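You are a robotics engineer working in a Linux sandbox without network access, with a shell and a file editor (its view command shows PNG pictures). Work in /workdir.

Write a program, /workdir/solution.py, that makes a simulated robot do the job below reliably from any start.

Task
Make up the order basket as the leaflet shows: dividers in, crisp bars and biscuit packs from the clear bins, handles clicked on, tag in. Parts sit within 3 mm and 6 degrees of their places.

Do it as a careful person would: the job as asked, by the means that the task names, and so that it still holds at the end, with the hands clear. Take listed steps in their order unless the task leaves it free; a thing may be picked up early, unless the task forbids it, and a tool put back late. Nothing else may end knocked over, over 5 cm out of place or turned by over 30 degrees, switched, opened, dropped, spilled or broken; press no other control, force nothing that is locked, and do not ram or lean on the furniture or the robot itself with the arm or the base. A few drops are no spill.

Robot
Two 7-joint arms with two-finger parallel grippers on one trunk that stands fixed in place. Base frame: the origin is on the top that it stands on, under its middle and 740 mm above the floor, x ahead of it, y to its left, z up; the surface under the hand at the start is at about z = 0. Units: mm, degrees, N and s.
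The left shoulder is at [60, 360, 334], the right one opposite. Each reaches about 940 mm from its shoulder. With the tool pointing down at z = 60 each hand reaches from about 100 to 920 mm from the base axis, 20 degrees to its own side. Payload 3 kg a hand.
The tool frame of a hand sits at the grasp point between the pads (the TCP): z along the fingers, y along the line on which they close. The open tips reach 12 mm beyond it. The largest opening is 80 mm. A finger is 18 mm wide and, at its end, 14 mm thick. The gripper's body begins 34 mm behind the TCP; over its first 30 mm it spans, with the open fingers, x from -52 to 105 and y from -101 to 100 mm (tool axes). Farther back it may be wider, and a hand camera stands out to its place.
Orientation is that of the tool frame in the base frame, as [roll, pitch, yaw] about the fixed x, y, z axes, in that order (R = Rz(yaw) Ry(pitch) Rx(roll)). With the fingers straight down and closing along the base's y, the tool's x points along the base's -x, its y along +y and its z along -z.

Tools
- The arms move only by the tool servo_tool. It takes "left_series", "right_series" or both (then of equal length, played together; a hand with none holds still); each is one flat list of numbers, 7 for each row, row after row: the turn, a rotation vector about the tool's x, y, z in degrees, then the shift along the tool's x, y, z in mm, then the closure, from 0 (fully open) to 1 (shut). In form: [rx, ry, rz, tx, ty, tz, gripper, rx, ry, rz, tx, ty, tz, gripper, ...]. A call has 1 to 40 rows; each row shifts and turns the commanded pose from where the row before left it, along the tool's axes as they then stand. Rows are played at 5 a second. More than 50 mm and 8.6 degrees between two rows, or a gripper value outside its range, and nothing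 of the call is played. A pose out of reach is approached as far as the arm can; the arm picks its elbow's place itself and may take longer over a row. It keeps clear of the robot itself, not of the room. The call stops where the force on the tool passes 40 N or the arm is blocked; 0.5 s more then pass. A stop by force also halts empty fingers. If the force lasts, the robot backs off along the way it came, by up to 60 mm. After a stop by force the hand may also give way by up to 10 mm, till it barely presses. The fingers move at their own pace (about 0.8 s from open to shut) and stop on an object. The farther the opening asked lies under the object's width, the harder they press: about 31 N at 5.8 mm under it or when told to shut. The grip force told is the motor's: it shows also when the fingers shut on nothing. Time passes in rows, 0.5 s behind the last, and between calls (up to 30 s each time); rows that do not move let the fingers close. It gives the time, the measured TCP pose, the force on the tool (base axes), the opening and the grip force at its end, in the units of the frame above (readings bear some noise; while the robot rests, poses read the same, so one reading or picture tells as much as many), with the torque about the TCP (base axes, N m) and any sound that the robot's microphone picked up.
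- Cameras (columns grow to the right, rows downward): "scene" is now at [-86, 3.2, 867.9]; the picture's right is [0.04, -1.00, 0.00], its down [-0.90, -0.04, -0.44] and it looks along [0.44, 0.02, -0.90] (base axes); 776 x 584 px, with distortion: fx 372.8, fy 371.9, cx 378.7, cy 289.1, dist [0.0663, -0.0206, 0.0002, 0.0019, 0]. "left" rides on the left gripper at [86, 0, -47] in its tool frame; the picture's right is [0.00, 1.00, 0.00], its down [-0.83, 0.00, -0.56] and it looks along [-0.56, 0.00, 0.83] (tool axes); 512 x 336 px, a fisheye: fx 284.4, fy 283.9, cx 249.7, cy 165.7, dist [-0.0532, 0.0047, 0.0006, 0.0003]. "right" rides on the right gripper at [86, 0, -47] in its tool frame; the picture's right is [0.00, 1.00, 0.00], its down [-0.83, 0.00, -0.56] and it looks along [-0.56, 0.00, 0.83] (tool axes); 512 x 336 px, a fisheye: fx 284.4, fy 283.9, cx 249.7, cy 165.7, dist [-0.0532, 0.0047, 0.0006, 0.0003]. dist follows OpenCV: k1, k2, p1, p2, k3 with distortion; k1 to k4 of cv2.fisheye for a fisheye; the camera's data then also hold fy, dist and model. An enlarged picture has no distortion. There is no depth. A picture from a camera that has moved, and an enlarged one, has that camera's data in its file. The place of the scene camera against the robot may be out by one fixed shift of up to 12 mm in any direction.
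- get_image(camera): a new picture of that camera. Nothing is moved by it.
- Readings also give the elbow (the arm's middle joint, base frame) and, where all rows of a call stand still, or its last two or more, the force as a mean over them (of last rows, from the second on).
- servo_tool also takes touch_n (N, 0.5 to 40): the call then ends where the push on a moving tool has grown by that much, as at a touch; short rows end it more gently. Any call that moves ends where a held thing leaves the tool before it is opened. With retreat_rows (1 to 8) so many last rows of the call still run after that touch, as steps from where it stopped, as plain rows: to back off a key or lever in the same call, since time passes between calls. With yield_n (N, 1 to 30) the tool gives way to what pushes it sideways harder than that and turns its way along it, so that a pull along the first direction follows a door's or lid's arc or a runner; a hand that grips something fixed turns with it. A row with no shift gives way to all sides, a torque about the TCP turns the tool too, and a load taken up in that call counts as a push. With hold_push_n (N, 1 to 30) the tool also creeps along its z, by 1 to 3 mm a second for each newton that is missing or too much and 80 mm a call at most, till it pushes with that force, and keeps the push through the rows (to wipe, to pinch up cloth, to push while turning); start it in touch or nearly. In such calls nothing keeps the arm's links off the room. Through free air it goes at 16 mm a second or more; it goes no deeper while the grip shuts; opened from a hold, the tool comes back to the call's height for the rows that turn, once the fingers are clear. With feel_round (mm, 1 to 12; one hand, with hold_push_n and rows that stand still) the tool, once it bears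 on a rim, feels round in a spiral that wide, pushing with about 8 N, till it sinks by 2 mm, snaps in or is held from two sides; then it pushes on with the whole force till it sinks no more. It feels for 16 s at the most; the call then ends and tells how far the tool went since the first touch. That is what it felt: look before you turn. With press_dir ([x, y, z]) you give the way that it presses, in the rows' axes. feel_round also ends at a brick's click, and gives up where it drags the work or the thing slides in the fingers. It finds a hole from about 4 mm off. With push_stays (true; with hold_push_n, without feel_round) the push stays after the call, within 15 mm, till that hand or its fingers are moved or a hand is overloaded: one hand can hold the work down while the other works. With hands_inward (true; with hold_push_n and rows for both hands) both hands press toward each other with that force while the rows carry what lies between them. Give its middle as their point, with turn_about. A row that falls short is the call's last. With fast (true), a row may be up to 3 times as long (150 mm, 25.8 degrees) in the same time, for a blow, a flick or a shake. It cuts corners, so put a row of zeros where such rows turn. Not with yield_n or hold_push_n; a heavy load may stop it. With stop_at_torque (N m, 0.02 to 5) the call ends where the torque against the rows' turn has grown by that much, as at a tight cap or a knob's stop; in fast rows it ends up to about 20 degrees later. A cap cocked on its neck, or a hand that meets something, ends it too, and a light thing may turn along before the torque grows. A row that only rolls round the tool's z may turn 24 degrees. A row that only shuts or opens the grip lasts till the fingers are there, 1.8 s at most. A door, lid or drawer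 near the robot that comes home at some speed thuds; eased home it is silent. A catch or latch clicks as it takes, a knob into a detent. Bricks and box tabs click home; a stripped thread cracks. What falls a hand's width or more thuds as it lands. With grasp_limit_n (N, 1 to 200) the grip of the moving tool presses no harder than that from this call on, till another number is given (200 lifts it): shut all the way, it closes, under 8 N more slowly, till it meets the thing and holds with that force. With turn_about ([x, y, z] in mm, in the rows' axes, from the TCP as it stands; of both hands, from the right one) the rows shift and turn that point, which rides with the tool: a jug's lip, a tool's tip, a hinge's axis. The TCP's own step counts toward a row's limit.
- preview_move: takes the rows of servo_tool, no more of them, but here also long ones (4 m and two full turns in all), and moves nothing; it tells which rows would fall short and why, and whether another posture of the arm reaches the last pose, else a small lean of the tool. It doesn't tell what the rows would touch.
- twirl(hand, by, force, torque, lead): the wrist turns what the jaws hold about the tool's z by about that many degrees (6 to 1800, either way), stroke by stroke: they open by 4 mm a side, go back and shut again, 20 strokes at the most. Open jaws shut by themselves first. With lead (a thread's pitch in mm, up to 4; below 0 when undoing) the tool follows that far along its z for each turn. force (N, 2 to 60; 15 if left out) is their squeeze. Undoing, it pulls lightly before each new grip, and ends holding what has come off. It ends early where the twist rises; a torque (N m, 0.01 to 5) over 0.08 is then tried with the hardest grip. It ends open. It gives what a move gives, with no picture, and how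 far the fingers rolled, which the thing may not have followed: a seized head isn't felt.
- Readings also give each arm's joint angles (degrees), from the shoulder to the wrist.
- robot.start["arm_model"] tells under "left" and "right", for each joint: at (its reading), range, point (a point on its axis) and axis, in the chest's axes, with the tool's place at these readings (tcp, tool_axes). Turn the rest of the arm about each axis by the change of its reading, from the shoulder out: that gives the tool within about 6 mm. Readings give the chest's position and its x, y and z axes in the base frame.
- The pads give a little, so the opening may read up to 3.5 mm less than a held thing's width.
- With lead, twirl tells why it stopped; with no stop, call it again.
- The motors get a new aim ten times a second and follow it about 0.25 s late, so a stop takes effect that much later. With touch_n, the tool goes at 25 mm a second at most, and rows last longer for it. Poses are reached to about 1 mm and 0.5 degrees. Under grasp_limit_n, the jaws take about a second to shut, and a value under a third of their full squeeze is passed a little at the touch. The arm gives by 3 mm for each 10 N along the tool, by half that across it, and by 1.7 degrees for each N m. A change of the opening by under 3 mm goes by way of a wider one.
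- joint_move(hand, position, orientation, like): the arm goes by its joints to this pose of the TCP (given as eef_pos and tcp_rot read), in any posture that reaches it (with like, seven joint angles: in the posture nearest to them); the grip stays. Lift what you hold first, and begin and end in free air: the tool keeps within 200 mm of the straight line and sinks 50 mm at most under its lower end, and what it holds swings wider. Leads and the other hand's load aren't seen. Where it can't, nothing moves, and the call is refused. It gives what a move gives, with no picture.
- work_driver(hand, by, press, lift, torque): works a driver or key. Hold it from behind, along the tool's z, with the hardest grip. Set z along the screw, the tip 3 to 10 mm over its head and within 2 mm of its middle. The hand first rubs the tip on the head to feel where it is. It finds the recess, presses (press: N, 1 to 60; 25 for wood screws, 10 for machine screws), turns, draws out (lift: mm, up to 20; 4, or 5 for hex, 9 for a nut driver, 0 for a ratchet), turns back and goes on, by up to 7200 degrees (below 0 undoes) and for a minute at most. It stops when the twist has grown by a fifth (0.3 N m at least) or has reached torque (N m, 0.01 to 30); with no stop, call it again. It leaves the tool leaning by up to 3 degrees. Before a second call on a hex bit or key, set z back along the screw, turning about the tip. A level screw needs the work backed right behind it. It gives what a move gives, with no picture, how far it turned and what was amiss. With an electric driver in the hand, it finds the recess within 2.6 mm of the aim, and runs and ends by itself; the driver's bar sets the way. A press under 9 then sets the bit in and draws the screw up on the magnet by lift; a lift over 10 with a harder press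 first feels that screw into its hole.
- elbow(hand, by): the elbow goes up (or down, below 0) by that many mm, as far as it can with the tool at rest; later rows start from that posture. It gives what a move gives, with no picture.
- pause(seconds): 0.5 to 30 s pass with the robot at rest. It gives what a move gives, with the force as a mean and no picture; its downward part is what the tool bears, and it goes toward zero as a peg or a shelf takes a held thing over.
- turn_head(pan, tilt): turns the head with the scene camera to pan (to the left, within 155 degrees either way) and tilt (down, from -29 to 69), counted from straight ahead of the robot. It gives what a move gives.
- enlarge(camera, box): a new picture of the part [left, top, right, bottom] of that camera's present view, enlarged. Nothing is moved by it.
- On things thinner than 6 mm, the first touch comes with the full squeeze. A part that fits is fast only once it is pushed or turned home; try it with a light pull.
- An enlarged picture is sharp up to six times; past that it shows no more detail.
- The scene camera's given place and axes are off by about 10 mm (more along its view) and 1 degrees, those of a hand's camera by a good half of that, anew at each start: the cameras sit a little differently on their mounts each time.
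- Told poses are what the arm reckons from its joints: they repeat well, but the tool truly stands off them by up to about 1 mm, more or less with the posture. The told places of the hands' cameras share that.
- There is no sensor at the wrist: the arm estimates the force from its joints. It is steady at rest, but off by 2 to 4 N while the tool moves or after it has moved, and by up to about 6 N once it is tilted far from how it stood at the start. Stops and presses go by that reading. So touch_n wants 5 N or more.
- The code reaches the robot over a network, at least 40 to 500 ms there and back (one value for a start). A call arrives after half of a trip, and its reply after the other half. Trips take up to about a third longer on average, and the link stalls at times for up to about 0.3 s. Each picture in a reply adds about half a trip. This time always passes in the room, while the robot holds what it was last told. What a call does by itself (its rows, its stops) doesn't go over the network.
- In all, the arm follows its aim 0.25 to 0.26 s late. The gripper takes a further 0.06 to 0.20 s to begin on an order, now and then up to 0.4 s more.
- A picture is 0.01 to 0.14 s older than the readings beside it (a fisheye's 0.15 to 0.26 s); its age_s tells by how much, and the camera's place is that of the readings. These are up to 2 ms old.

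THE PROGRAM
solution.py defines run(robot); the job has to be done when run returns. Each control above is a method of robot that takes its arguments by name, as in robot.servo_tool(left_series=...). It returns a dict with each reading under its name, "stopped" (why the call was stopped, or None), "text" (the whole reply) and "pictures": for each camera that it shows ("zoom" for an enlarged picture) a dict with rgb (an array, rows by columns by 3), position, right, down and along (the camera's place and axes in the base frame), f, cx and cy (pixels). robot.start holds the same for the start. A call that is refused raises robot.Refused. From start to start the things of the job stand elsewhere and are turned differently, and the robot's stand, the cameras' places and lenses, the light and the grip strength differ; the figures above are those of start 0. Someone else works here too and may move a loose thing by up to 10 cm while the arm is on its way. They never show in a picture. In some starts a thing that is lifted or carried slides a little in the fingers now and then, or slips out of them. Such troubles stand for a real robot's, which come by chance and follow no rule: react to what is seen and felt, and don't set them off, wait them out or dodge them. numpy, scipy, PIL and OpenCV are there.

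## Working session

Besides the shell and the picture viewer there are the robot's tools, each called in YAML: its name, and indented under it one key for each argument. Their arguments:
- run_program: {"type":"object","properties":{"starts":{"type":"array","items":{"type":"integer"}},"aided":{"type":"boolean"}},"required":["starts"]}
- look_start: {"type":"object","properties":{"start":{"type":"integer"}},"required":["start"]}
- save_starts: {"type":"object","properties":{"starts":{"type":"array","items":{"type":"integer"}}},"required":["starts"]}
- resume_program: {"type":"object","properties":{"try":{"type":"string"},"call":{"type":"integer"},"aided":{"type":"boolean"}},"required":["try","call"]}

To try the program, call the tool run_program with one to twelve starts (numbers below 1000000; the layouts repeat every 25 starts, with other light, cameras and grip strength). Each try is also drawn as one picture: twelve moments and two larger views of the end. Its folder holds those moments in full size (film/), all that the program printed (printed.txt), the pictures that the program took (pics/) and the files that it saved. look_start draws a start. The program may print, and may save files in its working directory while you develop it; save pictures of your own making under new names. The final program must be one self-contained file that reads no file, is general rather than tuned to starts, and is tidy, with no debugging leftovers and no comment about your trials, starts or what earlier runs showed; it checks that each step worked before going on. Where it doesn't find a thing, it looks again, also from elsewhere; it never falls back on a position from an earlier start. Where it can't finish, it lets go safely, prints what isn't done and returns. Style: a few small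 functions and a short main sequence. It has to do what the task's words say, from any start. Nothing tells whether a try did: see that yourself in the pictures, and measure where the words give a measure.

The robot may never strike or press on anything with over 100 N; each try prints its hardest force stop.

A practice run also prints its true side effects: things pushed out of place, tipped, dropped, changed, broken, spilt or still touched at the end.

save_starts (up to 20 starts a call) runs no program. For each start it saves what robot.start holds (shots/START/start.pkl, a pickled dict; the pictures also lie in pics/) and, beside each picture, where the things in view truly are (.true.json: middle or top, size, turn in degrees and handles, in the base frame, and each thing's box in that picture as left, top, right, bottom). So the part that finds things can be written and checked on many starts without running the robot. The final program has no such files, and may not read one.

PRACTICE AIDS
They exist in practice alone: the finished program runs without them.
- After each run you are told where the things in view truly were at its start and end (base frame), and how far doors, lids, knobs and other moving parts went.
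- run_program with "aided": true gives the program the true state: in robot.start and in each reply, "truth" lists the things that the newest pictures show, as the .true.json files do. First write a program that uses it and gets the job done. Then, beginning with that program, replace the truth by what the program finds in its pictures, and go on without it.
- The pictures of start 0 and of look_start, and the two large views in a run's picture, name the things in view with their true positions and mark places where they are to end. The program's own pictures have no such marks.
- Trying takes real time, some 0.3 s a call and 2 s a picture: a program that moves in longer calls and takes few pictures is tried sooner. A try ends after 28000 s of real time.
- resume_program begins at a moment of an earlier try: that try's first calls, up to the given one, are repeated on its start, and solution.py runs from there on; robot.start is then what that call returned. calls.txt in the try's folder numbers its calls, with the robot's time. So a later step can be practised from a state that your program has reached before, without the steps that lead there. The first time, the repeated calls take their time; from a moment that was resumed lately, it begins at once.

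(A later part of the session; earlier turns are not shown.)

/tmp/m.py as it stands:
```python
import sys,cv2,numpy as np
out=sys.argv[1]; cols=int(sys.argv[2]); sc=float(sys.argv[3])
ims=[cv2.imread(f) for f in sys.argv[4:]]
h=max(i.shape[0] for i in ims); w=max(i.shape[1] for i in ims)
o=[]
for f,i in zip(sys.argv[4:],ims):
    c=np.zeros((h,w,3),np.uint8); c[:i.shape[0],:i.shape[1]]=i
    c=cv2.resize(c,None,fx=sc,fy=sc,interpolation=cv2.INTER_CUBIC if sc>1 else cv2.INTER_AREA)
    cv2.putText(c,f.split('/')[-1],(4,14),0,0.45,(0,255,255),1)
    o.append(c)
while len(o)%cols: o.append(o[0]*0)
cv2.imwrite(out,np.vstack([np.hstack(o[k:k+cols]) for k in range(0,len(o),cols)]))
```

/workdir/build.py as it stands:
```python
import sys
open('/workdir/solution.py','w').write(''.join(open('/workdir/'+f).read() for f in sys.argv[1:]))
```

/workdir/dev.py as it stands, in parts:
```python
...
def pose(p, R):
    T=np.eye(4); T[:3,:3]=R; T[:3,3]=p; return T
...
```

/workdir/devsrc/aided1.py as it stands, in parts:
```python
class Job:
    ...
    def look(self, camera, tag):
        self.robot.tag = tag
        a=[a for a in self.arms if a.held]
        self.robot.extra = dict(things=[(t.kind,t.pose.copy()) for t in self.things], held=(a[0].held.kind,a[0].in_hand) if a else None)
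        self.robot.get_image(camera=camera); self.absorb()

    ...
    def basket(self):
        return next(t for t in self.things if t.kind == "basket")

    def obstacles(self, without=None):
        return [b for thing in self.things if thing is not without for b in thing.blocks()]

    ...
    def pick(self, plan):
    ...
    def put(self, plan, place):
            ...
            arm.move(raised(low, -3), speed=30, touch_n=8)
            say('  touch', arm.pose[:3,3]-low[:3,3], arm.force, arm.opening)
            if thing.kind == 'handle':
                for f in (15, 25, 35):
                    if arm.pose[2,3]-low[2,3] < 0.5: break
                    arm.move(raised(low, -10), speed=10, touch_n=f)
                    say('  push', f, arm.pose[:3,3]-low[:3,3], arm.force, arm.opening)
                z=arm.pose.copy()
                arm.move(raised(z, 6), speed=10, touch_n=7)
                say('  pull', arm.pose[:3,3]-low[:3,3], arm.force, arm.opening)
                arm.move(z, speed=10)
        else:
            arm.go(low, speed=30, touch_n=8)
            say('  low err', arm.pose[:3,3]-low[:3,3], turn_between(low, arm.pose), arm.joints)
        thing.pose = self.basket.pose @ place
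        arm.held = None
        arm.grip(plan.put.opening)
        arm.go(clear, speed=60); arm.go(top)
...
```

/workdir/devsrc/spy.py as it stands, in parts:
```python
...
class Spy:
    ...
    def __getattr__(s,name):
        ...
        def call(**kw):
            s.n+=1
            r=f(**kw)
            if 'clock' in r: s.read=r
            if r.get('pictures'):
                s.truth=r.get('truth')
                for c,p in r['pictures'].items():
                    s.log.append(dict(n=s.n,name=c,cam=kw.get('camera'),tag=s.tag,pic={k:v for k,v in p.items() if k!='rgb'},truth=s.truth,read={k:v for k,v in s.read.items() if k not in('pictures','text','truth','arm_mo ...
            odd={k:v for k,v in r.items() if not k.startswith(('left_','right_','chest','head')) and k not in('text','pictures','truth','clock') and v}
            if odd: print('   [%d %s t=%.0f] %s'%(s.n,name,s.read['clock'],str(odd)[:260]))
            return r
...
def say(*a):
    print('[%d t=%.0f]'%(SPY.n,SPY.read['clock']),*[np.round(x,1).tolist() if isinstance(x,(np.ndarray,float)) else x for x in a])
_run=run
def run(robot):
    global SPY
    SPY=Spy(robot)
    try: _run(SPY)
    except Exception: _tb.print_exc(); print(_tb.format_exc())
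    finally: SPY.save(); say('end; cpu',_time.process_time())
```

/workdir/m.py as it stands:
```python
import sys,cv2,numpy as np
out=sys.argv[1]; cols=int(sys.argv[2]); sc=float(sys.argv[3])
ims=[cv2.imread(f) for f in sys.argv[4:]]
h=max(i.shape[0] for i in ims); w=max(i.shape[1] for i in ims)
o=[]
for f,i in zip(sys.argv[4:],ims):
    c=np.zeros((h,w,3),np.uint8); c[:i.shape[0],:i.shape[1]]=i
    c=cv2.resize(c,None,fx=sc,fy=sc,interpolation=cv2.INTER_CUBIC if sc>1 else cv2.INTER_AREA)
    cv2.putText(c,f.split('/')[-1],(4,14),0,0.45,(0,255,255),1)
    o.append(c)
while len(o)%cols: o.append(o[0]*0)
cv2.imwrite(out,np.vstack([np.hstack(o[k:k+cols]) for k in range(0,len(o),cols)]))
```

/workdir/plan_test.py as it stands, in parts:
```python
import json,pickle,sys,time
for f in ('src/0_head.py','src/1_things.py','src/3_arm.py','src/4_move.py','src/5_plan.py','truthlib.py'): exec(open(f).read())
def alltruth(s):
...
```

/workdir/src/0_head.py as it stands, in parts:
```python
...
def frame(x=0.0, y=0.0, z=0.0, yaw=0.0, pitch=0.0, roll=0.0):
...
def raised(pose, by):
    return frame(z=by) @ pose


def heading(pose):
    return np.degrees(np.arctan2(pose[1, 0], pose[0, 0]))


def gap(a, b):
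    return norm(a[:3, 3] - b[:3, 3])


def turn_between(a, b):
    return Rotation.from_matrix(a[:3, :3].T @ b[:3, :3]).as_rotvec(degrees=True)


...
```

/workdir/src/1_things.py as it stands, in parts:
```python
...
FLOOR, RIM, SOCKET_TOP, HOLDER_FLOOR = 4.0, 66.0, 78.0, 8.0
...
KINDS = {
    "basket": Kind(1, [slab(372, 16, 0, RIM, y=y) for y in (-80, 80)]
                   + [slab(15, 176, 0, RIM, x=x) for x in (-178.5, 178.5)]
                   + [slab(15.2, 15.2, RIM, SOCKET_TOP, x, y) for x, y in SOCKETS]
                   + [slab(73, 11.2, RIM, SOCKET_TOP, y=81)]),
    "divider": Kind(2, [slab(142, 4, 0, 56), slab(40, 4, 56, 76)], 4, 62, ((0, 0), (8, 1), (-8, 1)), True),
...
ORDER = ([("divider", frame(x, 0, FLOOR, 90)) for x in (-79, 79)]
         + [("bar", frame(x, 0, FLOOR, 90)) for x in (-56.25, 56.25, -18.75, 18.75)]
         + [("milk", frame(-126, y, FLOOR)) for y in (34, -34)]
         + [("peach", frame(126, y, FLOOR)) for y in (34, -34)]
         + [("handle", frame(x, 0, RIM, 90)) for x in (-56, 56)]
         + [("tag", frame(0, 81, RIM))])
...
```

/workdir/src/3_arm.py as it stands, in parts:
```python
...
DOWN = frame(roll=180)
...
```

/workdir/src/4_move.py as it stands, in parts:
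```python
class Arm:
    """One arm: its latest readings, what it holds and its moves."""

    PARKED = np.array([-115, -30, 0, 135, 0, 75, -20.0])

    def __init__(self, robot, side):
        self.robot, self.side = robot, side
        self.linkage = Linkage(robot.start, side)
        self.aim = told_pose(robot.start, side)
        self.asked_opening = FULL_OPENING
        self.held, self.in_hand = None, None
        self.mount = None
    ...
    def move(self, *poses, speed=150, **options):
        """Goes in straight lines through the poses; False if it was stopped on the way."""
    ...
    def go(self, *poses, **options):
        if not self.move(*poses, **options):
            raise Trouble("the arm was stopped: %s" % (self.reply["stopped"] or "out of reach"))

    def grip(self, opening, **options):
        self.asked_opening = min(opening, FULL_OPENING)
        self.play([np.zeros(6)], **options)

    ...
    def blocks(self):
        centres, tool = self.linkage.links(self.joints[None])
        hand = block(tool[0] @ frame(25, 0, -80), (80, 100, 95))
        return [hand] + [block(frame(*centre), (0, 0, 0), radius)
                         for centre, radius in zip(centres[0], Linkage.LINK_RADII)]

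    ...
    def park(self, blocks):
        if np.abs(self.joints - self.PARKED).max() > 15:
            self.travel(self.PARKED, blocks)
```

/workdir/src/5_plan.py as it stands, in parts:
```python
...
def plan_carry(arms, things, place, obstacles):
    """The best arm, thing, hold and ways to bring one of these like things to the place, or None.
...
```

```bash
cd /workdir; grep -v "^   \[[0-9]* [a-z_]* t=[0-9]*\] {\"[a-z]* joints allow a turn about the tool's z of\": \[[-0-9., ]*\]\(, 'stops so far': '[^']*'\)\?}$" runs/011_start7/printed.txt | grep -v "^   \[[0-9]* [a-z_]* t=[0-9]*\] {'stops so far': '[^']*'}$" | cut -c1-230
```

```text
[5 t=11] ['basket', 'divider', 'divider', 'tag', 'bar', 'bar', 'bar', 'bar', 'milk', 'milk', 'peach', 'peach', 'handle', 'handle', 'leaflet']
[5 t=11] divider [468.0, -193.0] left cost 1.0 0.0 0 4 16 fall 0.0
[9 t=20]   hover left [51.4, 29.8, 2.7, 91.5, -1.6, 58.7, -42.5] asked [52.7, 29.7, 1.0, 91.5, -0.6, 58.8, -43.1]
[12 t=24]   low err [0.1, 0.1, 0.2] [0.0, -0.1, 0.0] [50.7, 43.9, 3.2, 93.6, -3.2, 42.4, -41.6]
[13 t=25]   shut 3.5 38.1 [1.1, 1.6, 1.3]
[16 t=32]   hover left [50.9, -14.8, -0.4, 151.3, -0.3, 43.8, 51.5] asked [50.5, -15.0, 0.1, 151.5, 0.1, 43.5, 51.5]
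[17 t=32]   in hand truth [320.0, 43.0, 208.0] 1.0 0 model [320.7, 43.1, 207.9] -179.4
[19 t=33]   in hand truth [320.0, 43.0, 131.0] 1.0 0 model [320.4, 43.2, 130.4] -178.8
[19 t=33]   clear err [-0.2, 0.1, -0.6] [-0.3, 0.0, -0.2] [50.2, -3.8, 0.4, 154.1, -0.3, 29.9, 52.0] [1.0, 0.7, 0.2]
   [20 servo_tool t=38] {'stopped': "stopped in row 16 (left hand): the force on the tool changed by as much as was asked; the commanded pose now lies on the row's line, as far along as the tool got", "left joints allow a turn abo
[20 t=38]   touch [-0.2, -0.3, -0.2] [0.9, 1.6, 2.1] 3.5
[24 t=43]   RESULT divider [-0.6, -1.0, 0.0] 0.0 0
[24 t=43] divider [502.0, 75.0] left cost 0.3 0.0 0 4 16 fall 0.0
[26 t=48]   hover left [37.9, 3.6, -5.1, 130.2, 0.6, 46.0, -64.8] asked [31.6, 3.8, 1.2, 129.8, -0.1, 46.5, -64.2]
[29 t=52]   low err [0.4, -0.1, 0.0] [-0.1, -0.1, -0.0] [35.9, 23.6, -2.8, 131.6, 2.8, 24.7, -66.3]
[30 t=53]   shut 3.5 38.3 [0.7, 0.2, 0.8]
[33 t=58]   hover left [63.9, 6.4, -3.0, 126.3, 0.7, 47.3, -118.1] asked [65.8, 6.5, -4.8, 126.2, 0.7, 47.3, -118.5]
[34 t=58]   in hand truth [323.0, -115.0, 208.0] -179.0 0 model [323.4, -115.0, 208.0] 1.4
[36 t=60]   in hand truth [323.0, -115.0, 131.0] -179.0 0 model [323.5, -114.5, 130.6] 1.0
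[36 t=60]   clear err [0.2, 0.5, -0.4] [0.0, -0.2, 0.0] [62.7, 14.5, -1.8, 128.7, 1.0, 36.9, -118.9] [1.3, 0.8, 1.7]
   [37 servo_tool t=65] {'stopped': "stopped in row 16 (left hand): the force on the tool changed by as much as was asked; the commanded pose now lies on the row's line, as far along as the tool got", "left joints allow a turn abo
[37 t=65]   touch [-0.1, -0.5, 0.1] [-0.9, 0.7, 2.8] 3.5
[41 t=70]   RESULT divider [-0.4, -0.0, 0.0] -0.0 0
[41 t=70] bar [345.0, 406.0] left cost 7.1 -33.0 15 30 42 fall 46.0
[44 t=78]   hover left [-11.7, -12.2, 5.2, 152.3, -1.0, 54.6, -6.1] asked [-12.3, -12.2, 5.6, 152.2, -0.7, 54.8, -6.5]
[47 t=82]   low err [0.4, -0.1, 0.0] [-0.3, -0.1, 0.2] [-11.7, 13.7, 2.9, 158.4, -8.3, 22.9, -0.9]
[48 t=84]   shut 29.8 8.9 [1.4, 1.2, -0.1]
[51 t=90]   hover left [28.1, 2.7, 15.9, 135.8, 12.3, 52.8, 36.5] asked [30.3, 2.7, 13.6, 135.7, 12.5, 53.1, 36.5]
[52 t=90]   in hand truth [341.0, 20.0, 184.0] -89.0 0 model [341.4, 20.3, 183.6] -179.1
[54 t=91]   in hand truth [320.0, 20.0, 107.0] -89.0 0 model [320.8, 20.1, 106.5] -179.1
[54 t=91]   clear err [-0.2, -0.1, -0.5] [0.1, 0.0, 0.1] [29.4, 10.9, 16.7, 140.0, 12.2, 40.4, 36.9] [1.4, 0.3, 0.6]
[55 t=94]   low err [0.2, -0.2, 0.0] [0.2, -0.1, 0.1] [29.9, 17.4, 16.1, 139.7, 10.9, 34.2, 37.0]
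[59 t=98]   RESULT bar [-1.0, -0.2, 0.0] 0.0 0
[59 t=98] bar [342.0, 350.0] right cost 6.5 -33.0 0 30 42 fall 45.0
   [66 joint_move t=116] {'stopped': 'stopped (right hand): the force on the tool passed its limit at 70 N (the readings are from after the stop); the commanded pose is now the measured one', 'stops so far': '1, the hardest at 70 
[66 t=116] TROUBLE the arm was stopped: stopped (right hand): the force on the tool passed its limit at 70 N (the readings are from after the stop); the commanded pose is now the measured one
[72 t=124] bar [342.0, 350.0] right cost 5.8 -33.0 0 30 42 fall 45.0
   [76 joint_move t=134] {'stopped': 'stopped (right hand): the force on the tool passed its limit at 40 N (the readings are from after the stop); the commanded pose is now the measured one', 'stops so far': '2, the hardest at 70 
[76 t=134] TROUBLE the arm was stopped: stopped (right hand): the force on the tool passed its limit at 40 N (the readings are from after the stop); the commanded pose is now the measured one
[82 t=144] bar [342.0, 350.0] right cost 5.8 -33.0 0 30 42 fall 45.0
   [86 joint_move t=153] {'stopped': 'stopped (right hand): the force on the tool passed its limit at 40 N (the readings are from after the stop); the commanded pose is now the measured one', 'stops so far': '3, the hardest at 70 
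[86 t=153] TROUBLE the arm was stopped: stopped (right hand): the force on the tool passed its limit at 40 N (the readings are from after the stop); the commanded pose is now the measured one
[92 t=160] bar [342.0, 350.0] right cost 3.1 0.0 0 30 42 fall 19.0
   [96 joint_move t=170] {'stopped': 'stopped (right hand): the force on the tool passed its limit at 40 N (the readings are from after the stop); the commanded pose is now the measured one', 'stops so far': '4, the hardest at 70 
[96 t=170] TROUBLE the arm was stopped: stopped (right hand): the force on the tool passed its limit at 40 N (the readings are from after the stop); the commanded pose is now the measured one
[102 t=178] bar [342.0, 350.0] right cost 3.1 0.0 0 30 42 fall 19.0
   [106 joint_move t=187] {'stopped': 'stopped (right hand): the force on the tool passed its limit at 54 N (the readings are from after the stop); the commanded pose is now the measured one', 'stops so far': '5, the hardest at 70
[106 t=187] TROUBLE the arm was stopped: stopped (right hand): the force on the tool passed its limit at 54 N (the readings are from after the stop); the commanded pose is now the measured one
[112 t=196] bar [342.0, 350.0] right cost 3.1 0.0 0 30 42 fall 19.0
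   [116 joint_move t=206] {'stopped': 'stopped (right hand): the force on the tool passed its limit at 40 N (the readings are from after the stop); the commanded pose is now the measured one', 'stops so far': '6, the hardest at 70
[116 t=206] TROUBLE the arm was stopped: stopped (right hand): the force on the tool passed its limit at 40 N (the readings are from after the stop); the commanded pose is now the measured one
[122 t=214] bar [342.0, 350.0] right cost 3.1 0.0 0 30 42 fall 19.0
   [126 joint_move t=224] {'stopped': 'stopped (right hand): the force on the tool passed its limit at 109 N (the readings are from after the stop); the commanded pose is now the measured one', 'stops so far': '7, the hardest at 1
[126 t=224] TROUBLE the arm was stopped: stopped (right hand): the force on the tool passed its limit at 109 N (the readings are from after the stop); the commanded pose is now the measured one
[132 t=232] bar [342.0, 350.0] right cost 3.1 0.0 0 30 42 fall 19.0
   [136 joint_move t=242] {'stopped': 'stopped (right hand): the force on the tool passed its limit at 94 N (the readings are from after the stop); the commanded pose is now the measured one', 'stops so far': '8, the hardest at 10
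[136 t=242] TROUBLE the arm was stopped: stopped (right hand): the force on the tool passed its limit at 94 N (the readings are from after the stop); the commanded pose is now the measured one
[142 t=252] bar [342.0, 350.0] right cost 3.1 0.0 0 30 42 fall 19.0
   [146 joint_move t=262] {'stopped': 'stopped (right hand): the force on the tool passed its limit at 107 N (the readings are from after the stop); the commanded pose is now the measured one', 'stops so far': '9, the hardest at 1
[146 t=262] TROUBLE the arm was stopped: stopped (right hand): the force on the tool passed its limit at 107 N (the readings are from after the stop); the commanded pose is now the measured one
[152 t=271] milk [302.0, -378.0] left cost 5.1 0.0 0 47 59 fall 50.0
[157 t=280] TROUBLE the move was refused: it found no way there; nothing moved
[164 t=292] milk [302.0, -378.0] left cost 4.4 0.0 0 47 59 fall 50.0
[169 t=303] TROUBLE the move was refused: it found no way there; nothing moved
[176 t=315] milk [302.0, -378.0] left cost 4.4 0.0 0 47 59 fall 50.0
[181 t=325] TROUBLE the move was refused: it found no way there; nothing moved
[188 t=335] milk [302.0, -378.0] left cost 5.1 0.0 0 47 59 fall 50.0
[193 t=345] TROUBLE the move was refused: it found no way there; nothing moved
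[200 t=358] milk [302.0, -378.0] left cost 5.1 0.0 0 47 59 fall 50.0
[205 t=368] TROUBLE the move was refused: it found no way there; nothing moved
[212 t=378] milk [302.0, -378.0] left cost 5.1 0.0 0 47 59 fall 50.0
[217 t=388] TROUBLE the move was refused: it found no way there; nothing moved
[224 t=400] peach [604.0, -394.0] right cost 5.6 0.0 0 47 59 fall 50.0
[227 t=408]   hover right [-9.1, 10.0, 5.5, 127.4, -1.2, 42.7, 64.1] asked [-5.4, 10.1, 1.8, 127.3, -0.5, 42.6, 63.8]
[230 t=412]   low err [-0.5, 0.3, 0.1] [0.0, 0.1, -0.1] [-4.2, 31.7, 0.6, 126.3, -0.4, 22.1, 63.5]
[231 t=414]   shut 47.0 10.7 [0.3, -1.4, 0.9]
[235 t=422]   hover right [31.6, -19.6, 2.2, 162.3, 1.7, 37.2, -58.8] asked [32.8, -19.6, 0.9, 162.3, 0.5, 37.3, -57.7]
[236 t=422]   in hand truth [358.0, -162.0, 185.0] -179.0 0 model [358.3, -161.3, 185.1] -88.8
[238 t=423]   in hand truth [358.0, -162.0, 108.0] -179.0 0 model [358.4, -161.0, 107.9] -89.0
[238 t=423]   clear err [0.2, 0.4, -0.1] [0.1, -0.1, 0.0] [31.0, -4.8, 2.8, 163.8, 0.6, 20.8, -57.8] [0.6, -0.1, 3.8]
[239 t=426]   low err [-0.3, -0.0, 0.1] [0.1, -0.1, 0.0] [30.7, 3.9, 2.7, 163.3, -0.9, 12.7, -56.7]
[243 t=430]   moved peach [358.2, -161.4, 4.0] [368.0, -165.0, 4.0] 0
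[243 t=430]   RESULT peach [3.8, 9.7, 0.0] -1.0 0
[243 t=430] peach [324.0, -527.0] right cost 6.4 0.0 15 47 59 fall 51.0
[245 t=435]   hover right [-16.0, -14.1, -13.5, 153.8, -8.1, 54.9, -7.1] asked [-17.3, -14.2, -12.2, 153.8, -7.7, 55.0, -7.6]
[248 t=439]   low err [-0.2, 0.0, 0.0] [0.1, 0.0, -0.0] [-17.1, 14.0, -12.6, 160.0, -1.8, 20.9, -12.0]
[249 t=440]   shut 47.0 10.6 [0.7, -1.8, 1.6]
[253 t=448]   hover right [-19.1, -59.6, 74.1, 158.2, 47.7, 69.0, -81.4] asked [-20.6, -64.4, 75.4, 157.8, 51.1, 72.6, -84.1]
[254 t=448]   in hand truth [290.0, -142.0, 185.0] 1.0 0 model [289.9, -142.0, 184.9] -89.0
[256 t=449]   in hand truth [290.0, -162.0, 109.0] 1.0 0 model [289.9, -162.3, 108.1] -89.0
[256 t=449]   clear err [-0.3, 0.3, 0.1] [-0.1, 0.1, 0.0] [-26.1, -53.9, 89.5, 161.9, 58.6, 56.1, -85.0] [0.4, 0.4, 2.6]
[257 t=452]   low err [-0.1, 0.1, 0.1] [-0.0, 0.0, 0.0] [-33.0, -52.1, 99.9, 160.7, 65.2, 50.5, -87.1]
[261 t=456]   RESULT peach [0.4, -0.2, 0.0] -0.0 0
[261 t=456] handle [446.0, -389.0] right cost 0.4 16.0 0 10 22 fall 0.0
[264 t=465]   hover right [-6.8, -22.5, 5.1, 154.0, 2.3, 48.3, 86.6] asked [-6.5, -22.3, 4.7, 153.9, 2.4, 48.4, 86.3]
[267 t=469]   low err [0.3, -0.3, 0.2] [-0.1, -0.2, 0.1] [-8.1, 4.0, 5.8, 158.6, -2.1, 17.3, 89.7]
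[268 t=470]   shut 9.3 38.2 [0.5, 0.4, 3.8]
[272 t=480]   hover right [56.3, -7.5, -2.3, 139.3, -0.5, 48.1, -126.4] asked [60.0, -7.5, -6.0, 139.2, -1.0, 48.3, -126.3]
[273 t=480]   in hand truth [322.0, 20.0, 215.0] -89.0 0 model [320.7, 20.3, 215.0] 0.8
[275 t=481]   in hand truth [322.0, 20.0, 137.0] -89.0 0 model [320.9, 20.4, 137.1] 1.2
[275 t=481]   clear err [-0.2, 0.4, -0.9] [0.1, 0.1, -0.2] [55.8, 1.3, -1.8, 142.6, 0.0, 35.9, -127.2] [0.8, 0.5, 2.7]
   [276 servo_tool t=484] {'stopped': "stopped in row 6 (right hand): the force on the tool changed by as much as was asked; the commanded pose now lies on the row's line, as far along as the tool got", "right joints allow a turn 
[276 t=484]   touch [-0.5, -0.3, 0.2] [-1.3, -1.5, 2.0] 9.3
[277 t=485]   pull [0.1, 0.1, 5.5] [0.8, -0.3, -3.5] 9.3
[282 t=490]   RESULT handle [-0.0, 0.0, 0.0] 0.0 0
[282 t=490] handle [529.0, 316.0] left cost 1.2 16.0 0 10 22 fall 0.0
[288 t=506]   hover left [0.1, -7.7, 3.3, 139.5, 0.5, 48.3, -84.9] asked [0.5, -7.6, 2.9, 139.3, 0.5, 48.3, -85.0]
[291 t=511]   low err [0.3, 0.5, 0.4] [0.0, 0.0, -0.2] [0.2, 13.4, 2.9, 143.2, -1.8, 23.4, -83.2]
[292 t=512]   shut 9.3 38.0 [0.3, 0.1, 2.1]
[296 t=519]   hover left [29.4, 2.7, 28.8, 127.5, -1.4, 50.3, -119.8] asked [40.2, 2.6, 18.1, 127.3, -1.1, 50.3, -120.0]
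[297 t=519]   in hand truth [323.0, -91.0, 214.0] -89.0 0 model [323.9, -91.5, 214.7] 1.0
[299 t=520]   in hand truth [323.0, -91.0, 137.0] -89.0 0 model [323.6, -91.4, 137.5] 1.1
[299 t=520]   clear err [-0.3, 0.7, -0.5] [-0.1, -0.1, -0.1] [30.3, 11.2, 27.8, 130.6, -7.9, 39.7, -115.1] [-0.1, 0.7, 0.2]
   [300 servo_tool t=523] {'stopped': "stopped in row 6 (left hand): the force on the tool changed by as much as was asked; the commanded pose now lies on the row's line, as far along as the tool got", "left joints allow a turn ab
[300 t=523]   touch [-0.1, 0.1, 0.5] [-1.0, -0.2, 0.7] 9.3
   [301 servo_tool t=524] {'stopped': "stopped in row 5 (left hand): the force on the tool changed by as much as was asked; the commanded pose now lies on the row's line, as far along as the tool got", "left joints allow a turn ab
[301 t=524]   push 15 [0.3, 0.1, 0.5] [0.6, 0.4, 3.2] 9.3
   [302 servo_tool t=527] {'stopped': "stopped in row 6 (left hand): the force on the tool changed by as much as was asked; the commanded pose now lies on the row's line, as far along as the tool got", "left joints allow a turn ab
[302 t=527]   push 25 [0.3, 0.3, 0.4] [0.6, 0.6, 3.1] 9.3
[303 t=528]   pull [-0.1, 0.9, 4.7] [0.1, 0.9, -4.7] 9.3
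[308 t=534]   RESULT handle [0.0, -0.0, 0.0] 0.0 0
[308 t=534] tag [485.0, -59.0] left cost 0.4 6.0 0 4 16 fall 0.0
[310 t=538]   hover left [41.3, 15.3, 2.9, 116.3, -1.3, 48.3, -51.9] asked [40.6, 15.4, 3.7, 116.2, -1.3, 48.5, -52.1]
[313 t=543]   low err [-0.2, -0.6, -0.1] [-0.2, 0.1, 0.1] [42.1, 33.2, 2.0, 116.9, -2.5, 29.9, -51.2]
[314 t=544]   shut 3.2 38.0 [0.2, -0.1, 1.4]
[317 t=548]   hover left [42.7, 4.0, 5.9, 132.2, -0.7, 43.6, -39.9] asked [49.6, 4.0, -1.1, 132.0, 0.2, 43.9, -40.6]
[318 t=548]   in hand truth [403.0, -34.0, 197.0] -89.0 0 model [403.4, -34.6, 195.8] 91.0
[320 t=550]   in hand truth [403.0, -35.0, 119.0] -89.0 0 model [403.4, -34.8, 118.9] 91.0
[320 t=550]   clear err [0.4, -0.2, -0.1] [-0.1, 0.0, 0.0] [42.5, 13.1, 5.9, 133.9, -2.6, 33.1, -38.6] [0.4, -0.3, 2.0]
   [321 servo_tool t=552] {'stopped': "stopped in row 6 (left hand): the force on the tool changed by as much as was asked; the commanded pose now lies on the row's line, as far along as the tool got", "left joints allow a turn ab
[321 t=552]   touch [0.3, -0.5, 0.1] [0.4, 0.8, 0.7] 3.2
[325 t=556]   RESULT tag [0.4, 0.0, 0.0] 0.0 0
[329 t=564] end; cpu 23.7
```

View /workdir/runs/011_start7/film.png

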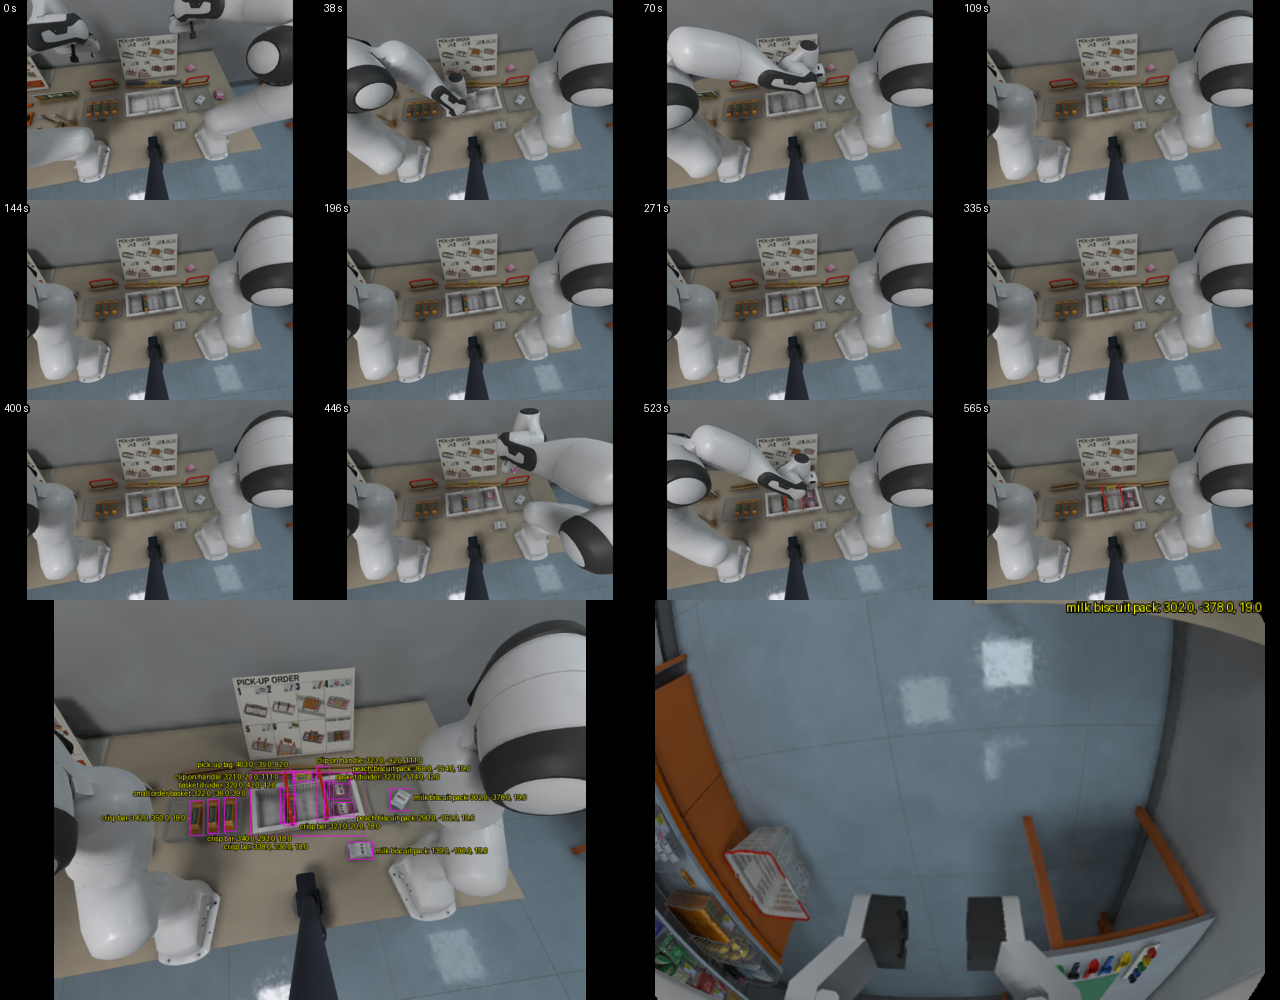

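```bash
cd /workdir; python3 - <<'E'
p='devsrc/spy.py'; s=open(p).read()
s=s.replace("odd={k:v for k,v in r.items() if not k.startswith(('left_','right_','chest','head'))","odd={k:(v.split('; the comm')[0].replace('the force on the tool changed by as much as was asked','TOUCH') if isinstance(v,str) else v) for k,v in r.items() if not k.startswith(('left_','right_','chest','head','left joints allow','right joints allow','stops so far'))")
open(p,'w').write(s)
p='src/4_move.py'; s=open(p).read()
s=s.replace("[-115, -30, 0, 135, 0, 75, -20.0]","[-100, -5, 0, 120, 0, 65, -20.0]")
open(p,'w').write(s)
s=open('devsrc/aided1.py').read()
s=s[:s.index("def run(robot):")]+'''
def run(robot):
    job = Job(robot)
    for arm, other in (job.arms, job.arms[::-1]):
        arm.park(job.obstacles() + other.blocks())
    job.look('scene', 'survey')
    for pan in (-150,-100,-50,50,100,150):
        robot.turn_head(pan=pan, tilt=30); robot.get_image(camera='scene')
    robot.turn_head(pan=0, tilt=64)
    for kind, arm, place in (('peach', job.arms[1], frame(126,0,FLOOR)), ('bar', job.arms[0], frame(-56.25,0,FLOOR,90))):
        thing = max([t for t in job.things if t.kind == kind], key=lambda t: t.pose[0,3])
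        plan = plan_carry({arm: 0}, [thing], job.basket.pose @ place, job.obstacles)
        job.pick(plan); job.put(plan, place)
        W = KINDS[kind].width; goal = job.basket.pose @ place
        ref = arm.pose.copy()
        def tool(P, x, z):
            return min([P @ frame(yaw=f) @ frame(x*(1 if f==0 else -1),0,z) @ DOWN for f in (0,180)], key=lambda T: norm(turn_between(T, ref)))
        x, gz = (0, 30.5) if kind == 'peach' else (33, 26)
        trials = [(h,o,f) for h,o,f in ((50,8,10),(50,20,10),(50,8,5),(50,20,30),(30,8,10),(30,4,10))] if kind=='peach' else [(45,8,10),(45,20,10),(45,8,30)]
        for h,o,f in trials:
            res=[]
            for k in range(4):
                T = tool(thing.pose, x, gz)
                arm.grip(W+12); arm.go(raised(T,60)); arm.move(T, speed=60)
                arm.grip(0, grasp_limit_n=f); op=arm.opening
                G = tool(goal, x, gz)
                arm.go(raised(T,20), raised(G,h), speed=80)
                e0 = inv(goal)@arm.pose@inv(T)@thing.pose
                arm.grip(W+o); arm.go(raised(G,120))
                thing.pose = goal.copy()
                job.look(arm.side,'drop')
                err = inv(goal) @ thing.pose
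                res.append((round(err[0,3],1),round(err[1,3],1),round((heading(err)+90)%180-90),thing.tilt))
                if thing.tilt>3: break
            say(kind,h,o,f,op,res)
        # drag on top
        top = 30 if kind=='peach' else 28
        for depth,(dx,dy,dyaw) in zip((1,1,2,2,3,1.5),((0,8,0),(5,-8,0),(0,8,0),(-5,-8,0),(0,8,6),(0,-8,-6)) if kind=='peach' else ((6,0,0),(-6,0,0),(6,2,0),(-6,-2,0),(5,0,0),(-5,0,0))):
            P=thing.pose.copy(); T=tool(P,0,top+12); G=tool(P@frame(dx,dy,0,dyaw),0,top+12)
            arm.grip(0, grasp_limit_n=200); arm.go(raised(T,15)); f0=arm.force; arm.move(raised(T,-depth),speed=15); f1=arm.force; z=arm.pose[2,3]-T[2,3]
            arm.move(raised(G,-depth),speed=10); f2=arm.force
            arm.move(raised(G,10),speed=30); arm.go(raised(G,110))
            b0=job.basket.pose.copy()
            job.look(arm.side,'drag'); err=inv(P)@thing.pose
            say('drag',depth,(dx,dy,dyaw),'got',err[:2,3],heading(err),thing.tilt,'z',z,f1-f0,f2-f0,'basket',gap(b0,job.basket.pose))
        arm.grip(40)
    for kind, place in (ORDER[11],):
        todo = [t for t in job.things if t.kind == kind and t.pose[1,3]>0]
        plan = plan_carry({job.arms[0]:0}, todo, job.basket.pose @ place, job.obstacles)
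        job.pick(plan); job.put(plan, place)
'''
s=s.replace("""                arm.move(raised(z, 6), speed=10, touch_n=7)
                say('  pull', arm.pose[:3,3]-low[:3,3], arm.force, arm.opening)""","""                arm.move(raised(z, 6), speed=10, touch_n=7)
                say('  pull', arm.pose[:3,3]-low[:3,3], arm.force, arm.opening); self.look('scene','pull'); say([(t['centre'],t['tilt']) for t in self.robot.truth if 'basket' in t['name'] or 'clip' in t['name']])""")
open('devsrc/exp2.py','w').write(s)
E
python3 build.py src/0_head.py src/1_things.py src/3_arm.py src/4_move.py src/5_plan.py truthlib.py devsrc/exp2.py devsrc/spy.py; python3 -c "import solution"
```

```text
(no output)
```

run_program:
  starts: [7]
  aided: true

```text
start 7: the program ran to its end; ended at 631 s after 453 calls; force stops 0; side effects: none; picture: runs/012_start7/film.png
truly, at the start (base frame, mm): small order basket middle [322.0, -36.0, 39.0], turned -89.0 degrees; basket divider middle [502.0, 75.0, 46.0], turned -97.0 degrees; basket divider middle [468.0, -193.0, 46.0], turned -97.0 degrees; pick-up tag middle [485.0, -59.0, 34.0], turned -97.0 degrees; crisp bar middle [345.0, 406.0, 18.0], turned -90.0 degrees; crisp bar middle [342.0, 350.0, 18.0], turned -93.0 degrees; crisp bar middle [340.0, 293.0, 18.0], turned -91.0 degrees; crisp bar middle [338.0, 236.0, 18.0], turned -94.0 degrees; milk biscuit pack middle [139.0, -190.0, 15.0], turned 178.0 degrees; milk biscuit pack middle [302.0, -378.0, 19.0], turned 45.0 degrees; peach biscuit pack middle [324.0, -527.0, 15.0], turned -106.0 degrees; peach biscuit pack middle [604.0, -394.0, 15.0], turned 23.0 degrees; clip-on handle middle [529.0, 316.0, 53.0], turned 2.0 degrees; clip-on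 handle middle [446.0, -389.0, 53.0], turned 0.0 degrees; left handle holder middle [529.0, 316.0, 10.0], turned -88.0 degrees; leaflet middle [661.0, -55.0, 133.0], turned -92.0 degrees
truly, at the end (base frame, mm): small order basket middle [324.0, -38.0, 39.0], turned -89.0 degrees; basket divider middle [502.0, 75.0, 46.0], turned -97.0 degrees; basket divider middle [468.0, -193.0, 46.0], turned -97.0 degrees; pick-up tag middle [485.0, -59.0, 34.0], turned -97.0 degrees; crisp bar middle [314.0, 17.0, 18.0], turned 90.0 degrees; crisp bar middle [342.0, 350.0, 18.0], turned -93.0 degrees; crisp bar middle [340.0, 293.0, 18.0], turned -91.0 degrees; crisp bar middle [338.0, 236.0, 18.0], turned -94.0 degrees; milk biscuit pack middle [139.0, -190.0, 15.0], turned 178.0 degrees; milk biscuit pack middle [302.0, -378.0, 19.0], turned 45.0 degrees; peach biscuit pack middle [324.0, -527.0, 15.0], turned -106.0 degrees; peach biscuit pack middle [323.0, -164.0, 19.0], turned -179.0 degrees; clip-on handle middle [324.0, -94.0, 111.0], turned -89.0 degrees; clip-on handle middle [446.0, -389.0, 53.0], turned 0.0 degrees; divider holder middle [485.0, -59.0, 10.0], turned -97.0 degrees; leaflet middle [661.0, -55.0, 133.0], turned -92.0 degrees
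  moved bar [315.0, 18.0, 4.0] [320.0, 18.0, 4.0] 0
[397 t=560] drag 1 (6, 0, 0) got [5.0, 0.1] 0.0 0 z 0.3 [0.9, 1.2, 2.4] [-0.8, 1.3, 1.3] basket 0.0
[404 t=568]   moved bar [320.0, 18.0, 4.0] [314.0, 18.0, 4.0] 0
[404 t=568] drag 1 (-6, 0, 0) got [-6.0, -0.1] 1.0 0 z 0.4 [-1.7, 1.0, 4.4] [1.3, 1.3, 3.3] basket 0.0
[411 t=577]   moved bar [314.0, 18.0, 4.0] [320.0, 20.0, 4.0] 0
[411 t=577] drag 2 (6, 2, 0) got [6.0, 2.0] 0.0 0 z 0.3 [-0.2, 1.2, 9.3] [-2.5, -0.5, 8.7] basket 0.0
[418 t=586]   moved bar [320.0, 20.0, 4.0] [314.0, 18.0, 4.0] 0
[418 t=586] drag 2 (-6, -2, 0) got [-6.0, -2.0] 0.0 0 z 0.5 [-1.2, 2.4, 6.1] [3.4, 1.8, 5.8] basket 0.0
[425 t=595]   moved bar [314.0, 18.0, 4.0] [319.0, 18.0, 4.0] 0
[425 t=595] drag 3 (5, 0, 0) got [5.0, 0.0] 0.0 0 z 0.3 [-0.5, 3.5, 10.4] [-4.0, 1.5, 9.6] basket 0.0
[432 t=603]   moved bar [319.0, 18.0, 4.0] [315.0, 18.0, 4.0] 0
[432 t=603] drag 1.5 (-5, 0, 0) got [-4.0, 0.0] 0.0 0 z 0.2 [-1.5, 3.2, 9.4] [2.1, 1.2, 7.8] basket 0.0
[435 t=610]   hover left [3.6, -7.6, -0.2, 139.4, 0.0, 48.2, -84.5] asked [1.5, -7.6, 1.9, 139.3, 0.3, 48.3, -84.9]
[438 t=614]   low err [0.3, 0.2, 0.1] [-0.1, 0.0, -0.2] [3.4, 13.5, 0.0, 143.3, 0.0, 23.2, -84.4]
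[439 t=615]   shut 9.3 38.4 [0.9, -0.5, 1.5]
[442 t=620]   hover left [31.6, 2.9, 26.9, 127.2, -1.9, 50.3, -119.4] asked [40.1, 2.8, 18.2, 127.0, -1.2, 50.3, -120.0]
[443 t=620]   in hand truth [324.0, -93.0, 215.0] -89.0 0 model [324.1, -93.1, 214.9] 1.0
[445 t=622]   in hand truth [325.0, -93.0, 138.0] -89.0 0 model [325.3, -93.3, 138.0] 1.1
[445 t=622]   clear err [0.2, -0.4, 0.0] [0.1, 0.1, -0.1] [32.3, 11.4, 25.9, 130.1, -7.9, 39.9, -115.1] [1.0, 0.9, 1.1]
   [446 servo_tool t=624] {'stopped': 'stopped in row 6 (left hand): TOUCH', 'heard': 'snap', 'stopped in row 6 (left hand)': 'TOUCH'}
[446 t=624]   touch [-0.1, 0.2, 0.0] [0.7, 1.1, 3.2] 9.3
[447 t=625]   pull [0.0, 0.4, 4.9] [1.2, -0.6, -2.7] 9.3
[448 t=625]   moved bar [315.0, 18.0, 4.0] [314.0, 16.0, 7.0] 1
[448 t=625]   moved peach [323.0, -164.0, 4.0] [324.0, -165.0, 9.0] 1
[448 t=625]   in hand truth [324.0, -93.0, 116.0] -89.0 1 model [325.2, -92.8, 115.8] 1.1
[448 t=625] [([324.0, -38.0, 43.0], 1), ([502.0, 75.0, 46.0], 0), ([468.0, -193.0, 46.0], 0), ([324.0, -93.0, 116.0], 1), ([446.0, -389.0, 53.0], 0)]
[453 t=631]   moved bar [314.0, 16.0, 7.0] [314.0, 17.0, 4.0] 0
[453 t=631]   moved peach [324.0, -165.0, 9.0] [323.0, -164.0, 4.0] 0
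[453 t=631]   RESULT handle [-1.0, 0.0, 0.0] 0.0 0
[453 t=631] end; cpu 5.1
```

```bash
cd /workdir; grep -v "moved\|in hand" runs/012_start7/printed.txt | cut -c1-230 | head -70; rm -f v/a.png; python3 m.py v/a.png 3 0.65 $(ls runs/012_start7/pics/*_scene.png | sed -n 2,8p)
```

```text
[21 t=36]   hover right [-5.8, 10.1, 2.1, 127.3, -0.3, 42.6, 63.7] asked [-5.4, 10.1, 1.8, 127.3, -0.5, 42.6, 63.8]
[24 t=40]   low err [0.0, -0.3, 0.6] [-0.1, 0.1, 0.1] [-4.7, 31.7, 0.9, 126.3, -0.8, 22.0, 64.0]
[25 t=42]   shut 47.0 10.0 [-1.2, -0.8, 3.2]
[29 t=50]   hover right [99.8, -59.8, -70.4, 161.7, -62.2, 67.3, -10.0] asked [101.6, -64.2, -72.0, 161.2, -64.8, 71.2, -8.2]
[32 t=51]   clear err [0.1, -0.3, 0.0] [0.1, 0.0, 0.0] [108.1, -53.0, -88.1, 162.0, -75.3, 55.7, -4.8] [-0.1, 0.4, 3.0]
[33 t=56]   low err [-0.3, -0.7, -0.9] [0.2, 0.0, 0.0] [123.9, -53.9, -111.1, 157.2, -93.2, 49.0, 4.4]
[37 t=61]   RESULT peach [2.0, -0.2, 0.0] 0.0 0
[69 t=103] peach 50 8 10 47.0 [(np.float64(0.0), np.float64(-0.2), 0, 0), (np.float64(1.0), np.float64(-1.2), 0, 0), (np.float64(-1.0), np.float64(-0.2), 0, 0), (np.float64(1.0), np.float64(-0.2), 0, 0)]
[101 t=148] peach 50 20 10 47.0 [(np.float64(-1.0), np.float64(-0.2), 0, 0), (np.float64(0.0), np.float64(-0.2), 0, 0), (np.float64(1.0), np.float64(-1.2), 0, 0), (np.float64(0.1), np.float64(1.8), -1, 0)]
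[133 t=192] peach 50 8 5 47.4 [(np.float64(-1.0), np.float64(-1.2), 0, 0), (np.float64(0.0), np.float64(-0.2), 0, 0), (np.float64(0.0), np.float64(-0.2), 0, 0), (np.float64(-0.0), np.float64(-1.2), 0, 0)]
[165 t=233] peach 50 20 30 46.7 [(np.float64(-1.0), np.float64(-0.2), 0, 0), (np.float64(-0.0), np.float64(-1.2), 0, 0), (np.float64(-1.9), np.float64(1.8), 2, 0), (np.float64(-0.0), np.float64(-1.2), 0, 0)]
[197 t=275] peach 30 8 10 47.0 [(np.float64(-0.0), np.float64(-1.2), 0, 0), (np.float64(-0.0), np.float64(-1.2), 0, 0), (np.float64(1.0), np.float64(-1.2), 0, 0), (np.float64(-0.0), np.float64(-1.2), 0, 0)]
[229 t=318] peach 30 4 10 47.0 [(np.float64(-1.0), np.float64(-1.2), 0, 0), (np.float64(-0.0), np.float64(-2.2), 0, 0), (np.float64(-0.0), np.float64(-2.2), 0, 0), (np.float64(-0.0), np.float64(-1.2), 0, 0)]
[236 t=328] drag 1 (0, 8, 0) got [0.1, 8.0] -0.0 0 z 0.2 [-2.0, -1.8, 17.2] [-4.9, 0.3, 15.9] basket 0.0
[243 t=339] drag 1 (5, -8, 0) got [4.9, -8.1] -0.0 0 z 0.3 [-3.0, -3.0, 16.6] [4.1, 2.0, 14.8] basket 0.0
[250 t=349] drag 2 (0, 8, 0) got [0.1, 8.0] -0.0 0 z 0.2 [-2.5, -2.3, 21.4] [-3.0, -0.6, 19.6] basket 0.0
[257 t=358] drag 2 (-5, -8, 0) got [-5.2, -8.9] -0.0 0 z 0.3 [-2.3, -3.6, 21.8] [4.5, -3.6, 18.9] basket 0.0
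[264 t=368] drag 3 (0, 8, 6) got [-0.8, 9.0] 6.0 0 z 0.3 [-2.8, -4.9, 31.7] [-8.0, -1.0, 30.3] basket 0.0
[271 t=377] drag 1.5 (0, -8, -6) got [-0.1, -9.1] -6.0 0 z 0.3 [-1.8, -4.7, 25.7] [7.5, -0.7, 24.4] basket 0.0
[279 t=398]   hover left [55.6, -66.7, -71.8, 162.6, -65.6, 73.0, -141.8] asked [56.9, -69.9, -72.7, 162.3, -67.6, 76.0, -140.5]
[282 t=403]   low err [-0.3, 0.1, 0.0] [0.0, -0.1, 0.0] [116.4, -21.1, -142.1, 159.4, -73.7, 13.3, -134.3]
[283 t=405]   shut 29.8 10.1 [0.1, 0.9, 1.0]
[286 t=414]   hover left [47.9, -10.5, 8.6, 153.3, 2.4, 37.2, 55.3] asked [51.4, -10.4, 5.0, 153.3, 1.5, 37.0, 56.0]
[289 t=416]   clear err [0.3, -0.1, 0.1] [-0.1, -0.0, 0.2] [46.7, 2.3, 9.3, 154.5, -1.2, 23.3, 57.8] [0.0, -0.2, 1.6]
[290 t=420]   low err [0.5, 0.1, 0.4] [-0.1, -0.1, 0.2] [51.5, 19.4, 3.0, 151.9, -7.3, 8.8, 62.4]
[294 t=425]   RESULT bar [-0.0, -0.2, 0.0] 0.0 0
[326 t=466] bar 45 8 10 29.4 [(np.float64(-0.0), np.float64(-0.2), 0, 0), (np.float64(-6.0), np.float64(-0.1), 3, 0), (np.float64(-7.0), np.float64(1.9), 1, 0), (np.float64(2.0), np.float64(0.7), -4, 0)]
[358 t=510] bar 45 20 10 29.4 [(np.float64(-6.0), np.float64(2.9), 5, 0), (np.float64(-2.0), np.float64(-0.2), 0, 0), (np.float64(-4.8), np.float64(9.8), 10, 0), (np.float64(-0.0), np.float64(-0.2), 0, 0)]
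[390 t=551] bar 45 8 30 29.1 [(np.float64(-6.0), np.float64(-0.1), 4, 0), (np.float64(-4.0), np.float64(0.8), 1, 0), (np.float64(-6.0), np.float64(-0.1), -1, 0), (np.float64(-6.1), np.float64(-2.1), -2, 0)]
[397 t=560] drag 1 (6, 0, 0) got [5.0, 0.1] 0.0 0 z 0.3 [0.9, 1.2, 2.4] [-0.8, 1.3, 1.3] basket 0.0
[404 t=568] drag 1 (-6, 0, 0) got [-6.0, -0.1] 1.0 0 z 0.4 [-1.7, 1.0, 4.4] [1.3, 1.3, 3.3] basket 0.0
[411 t=577] drag 2 (6, 2, 0) got [6.0, 2.0] 0.0 0 z 0.3 [-0.2, 1.2, 9.3] [-2.5, -0.5, 8.7] basket 0.0
[418 t=586] drag 2 (-6, -2, 0) got [-6.0, -2.0] 0.0 0 z 0.5 [-1.2, 2.4, 6.1] [3.4, 1.8, 5.8] basket 0.0
[425 t=595] drag 3 (5, 0, 0) got [5.0, 0.0] 0.0 0 z 0.3 [-0.5, 3.5, 10.4] [-4.0, 1.5, 9.6] basket 0.0
[432 t=603] drag 1.5 (-5, 0, 0) got [-4.0, 0.0] 0.0 0 z 0.2 [-1.5, 3.2, 9.4] [2.1, 1.2, 7.8] basket 0.0
[435 t=610]   hover left [3.6, -7.6, -0.2, 139.4, 0.0, 48.2, -84.5] asked [1.5, -7.6, 1.9, 139.3, 0.3, 48.3, -84.9]
[438 t=614]   low err [0.3, 0.2, 0.1] [-0.1, 0.0, -0.2] [3.4, 13.5, 0.0, 143.3, 0.0, 23.2, -84.4]
[439 t=615]   shut 9.3 38.4 [0.9, -0.5, 1.5]
[442 t=620]   hover left [31.6, 2.9, 26.9, 127.2, -1.9, 50.3, -119.4] asked [40.1, 2.8, 18.2, 127.0, -1.2, 50.3, -120.0]
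[445 t=622]   clear err [0.2, -0.4, 0.0] [0.1, 0.1, -0.1] [32.3, 11.4, 25.9, 130.1, -7.9, 39.9, -115.1] [1.0, 0.9, 1.1]
   [446 servo_tool t=624] {'stopped': 'stopped in row 6 (left hand): TOUCH', 'heard': 'snap', 'stopped in row 6 (left hand)': 'TOUCH'}
[446 t=624]   touch [-0.1, 0.2, 0.0] [0.7, 1.1, 3.2] 9.3
[447 t=625]   pull [0.0, 0.4, 4.9] [1.2, -0.6, -2.7] 9.3
[448 t=625] [([324.0, -38.0, 43.0], 1), ([502.0, 75.0, 46.0], 0), ([468.0, -193.0, 46.0], 0), ([324.0, -93.0, 116.0], 1), ([446.0, -389.0, 53.0], 0)]
[453 t=631]   RESULT handle [-1.0, 0.0, 0.0] 0.0 0
[453 t=631] end; cpu 5.1
```

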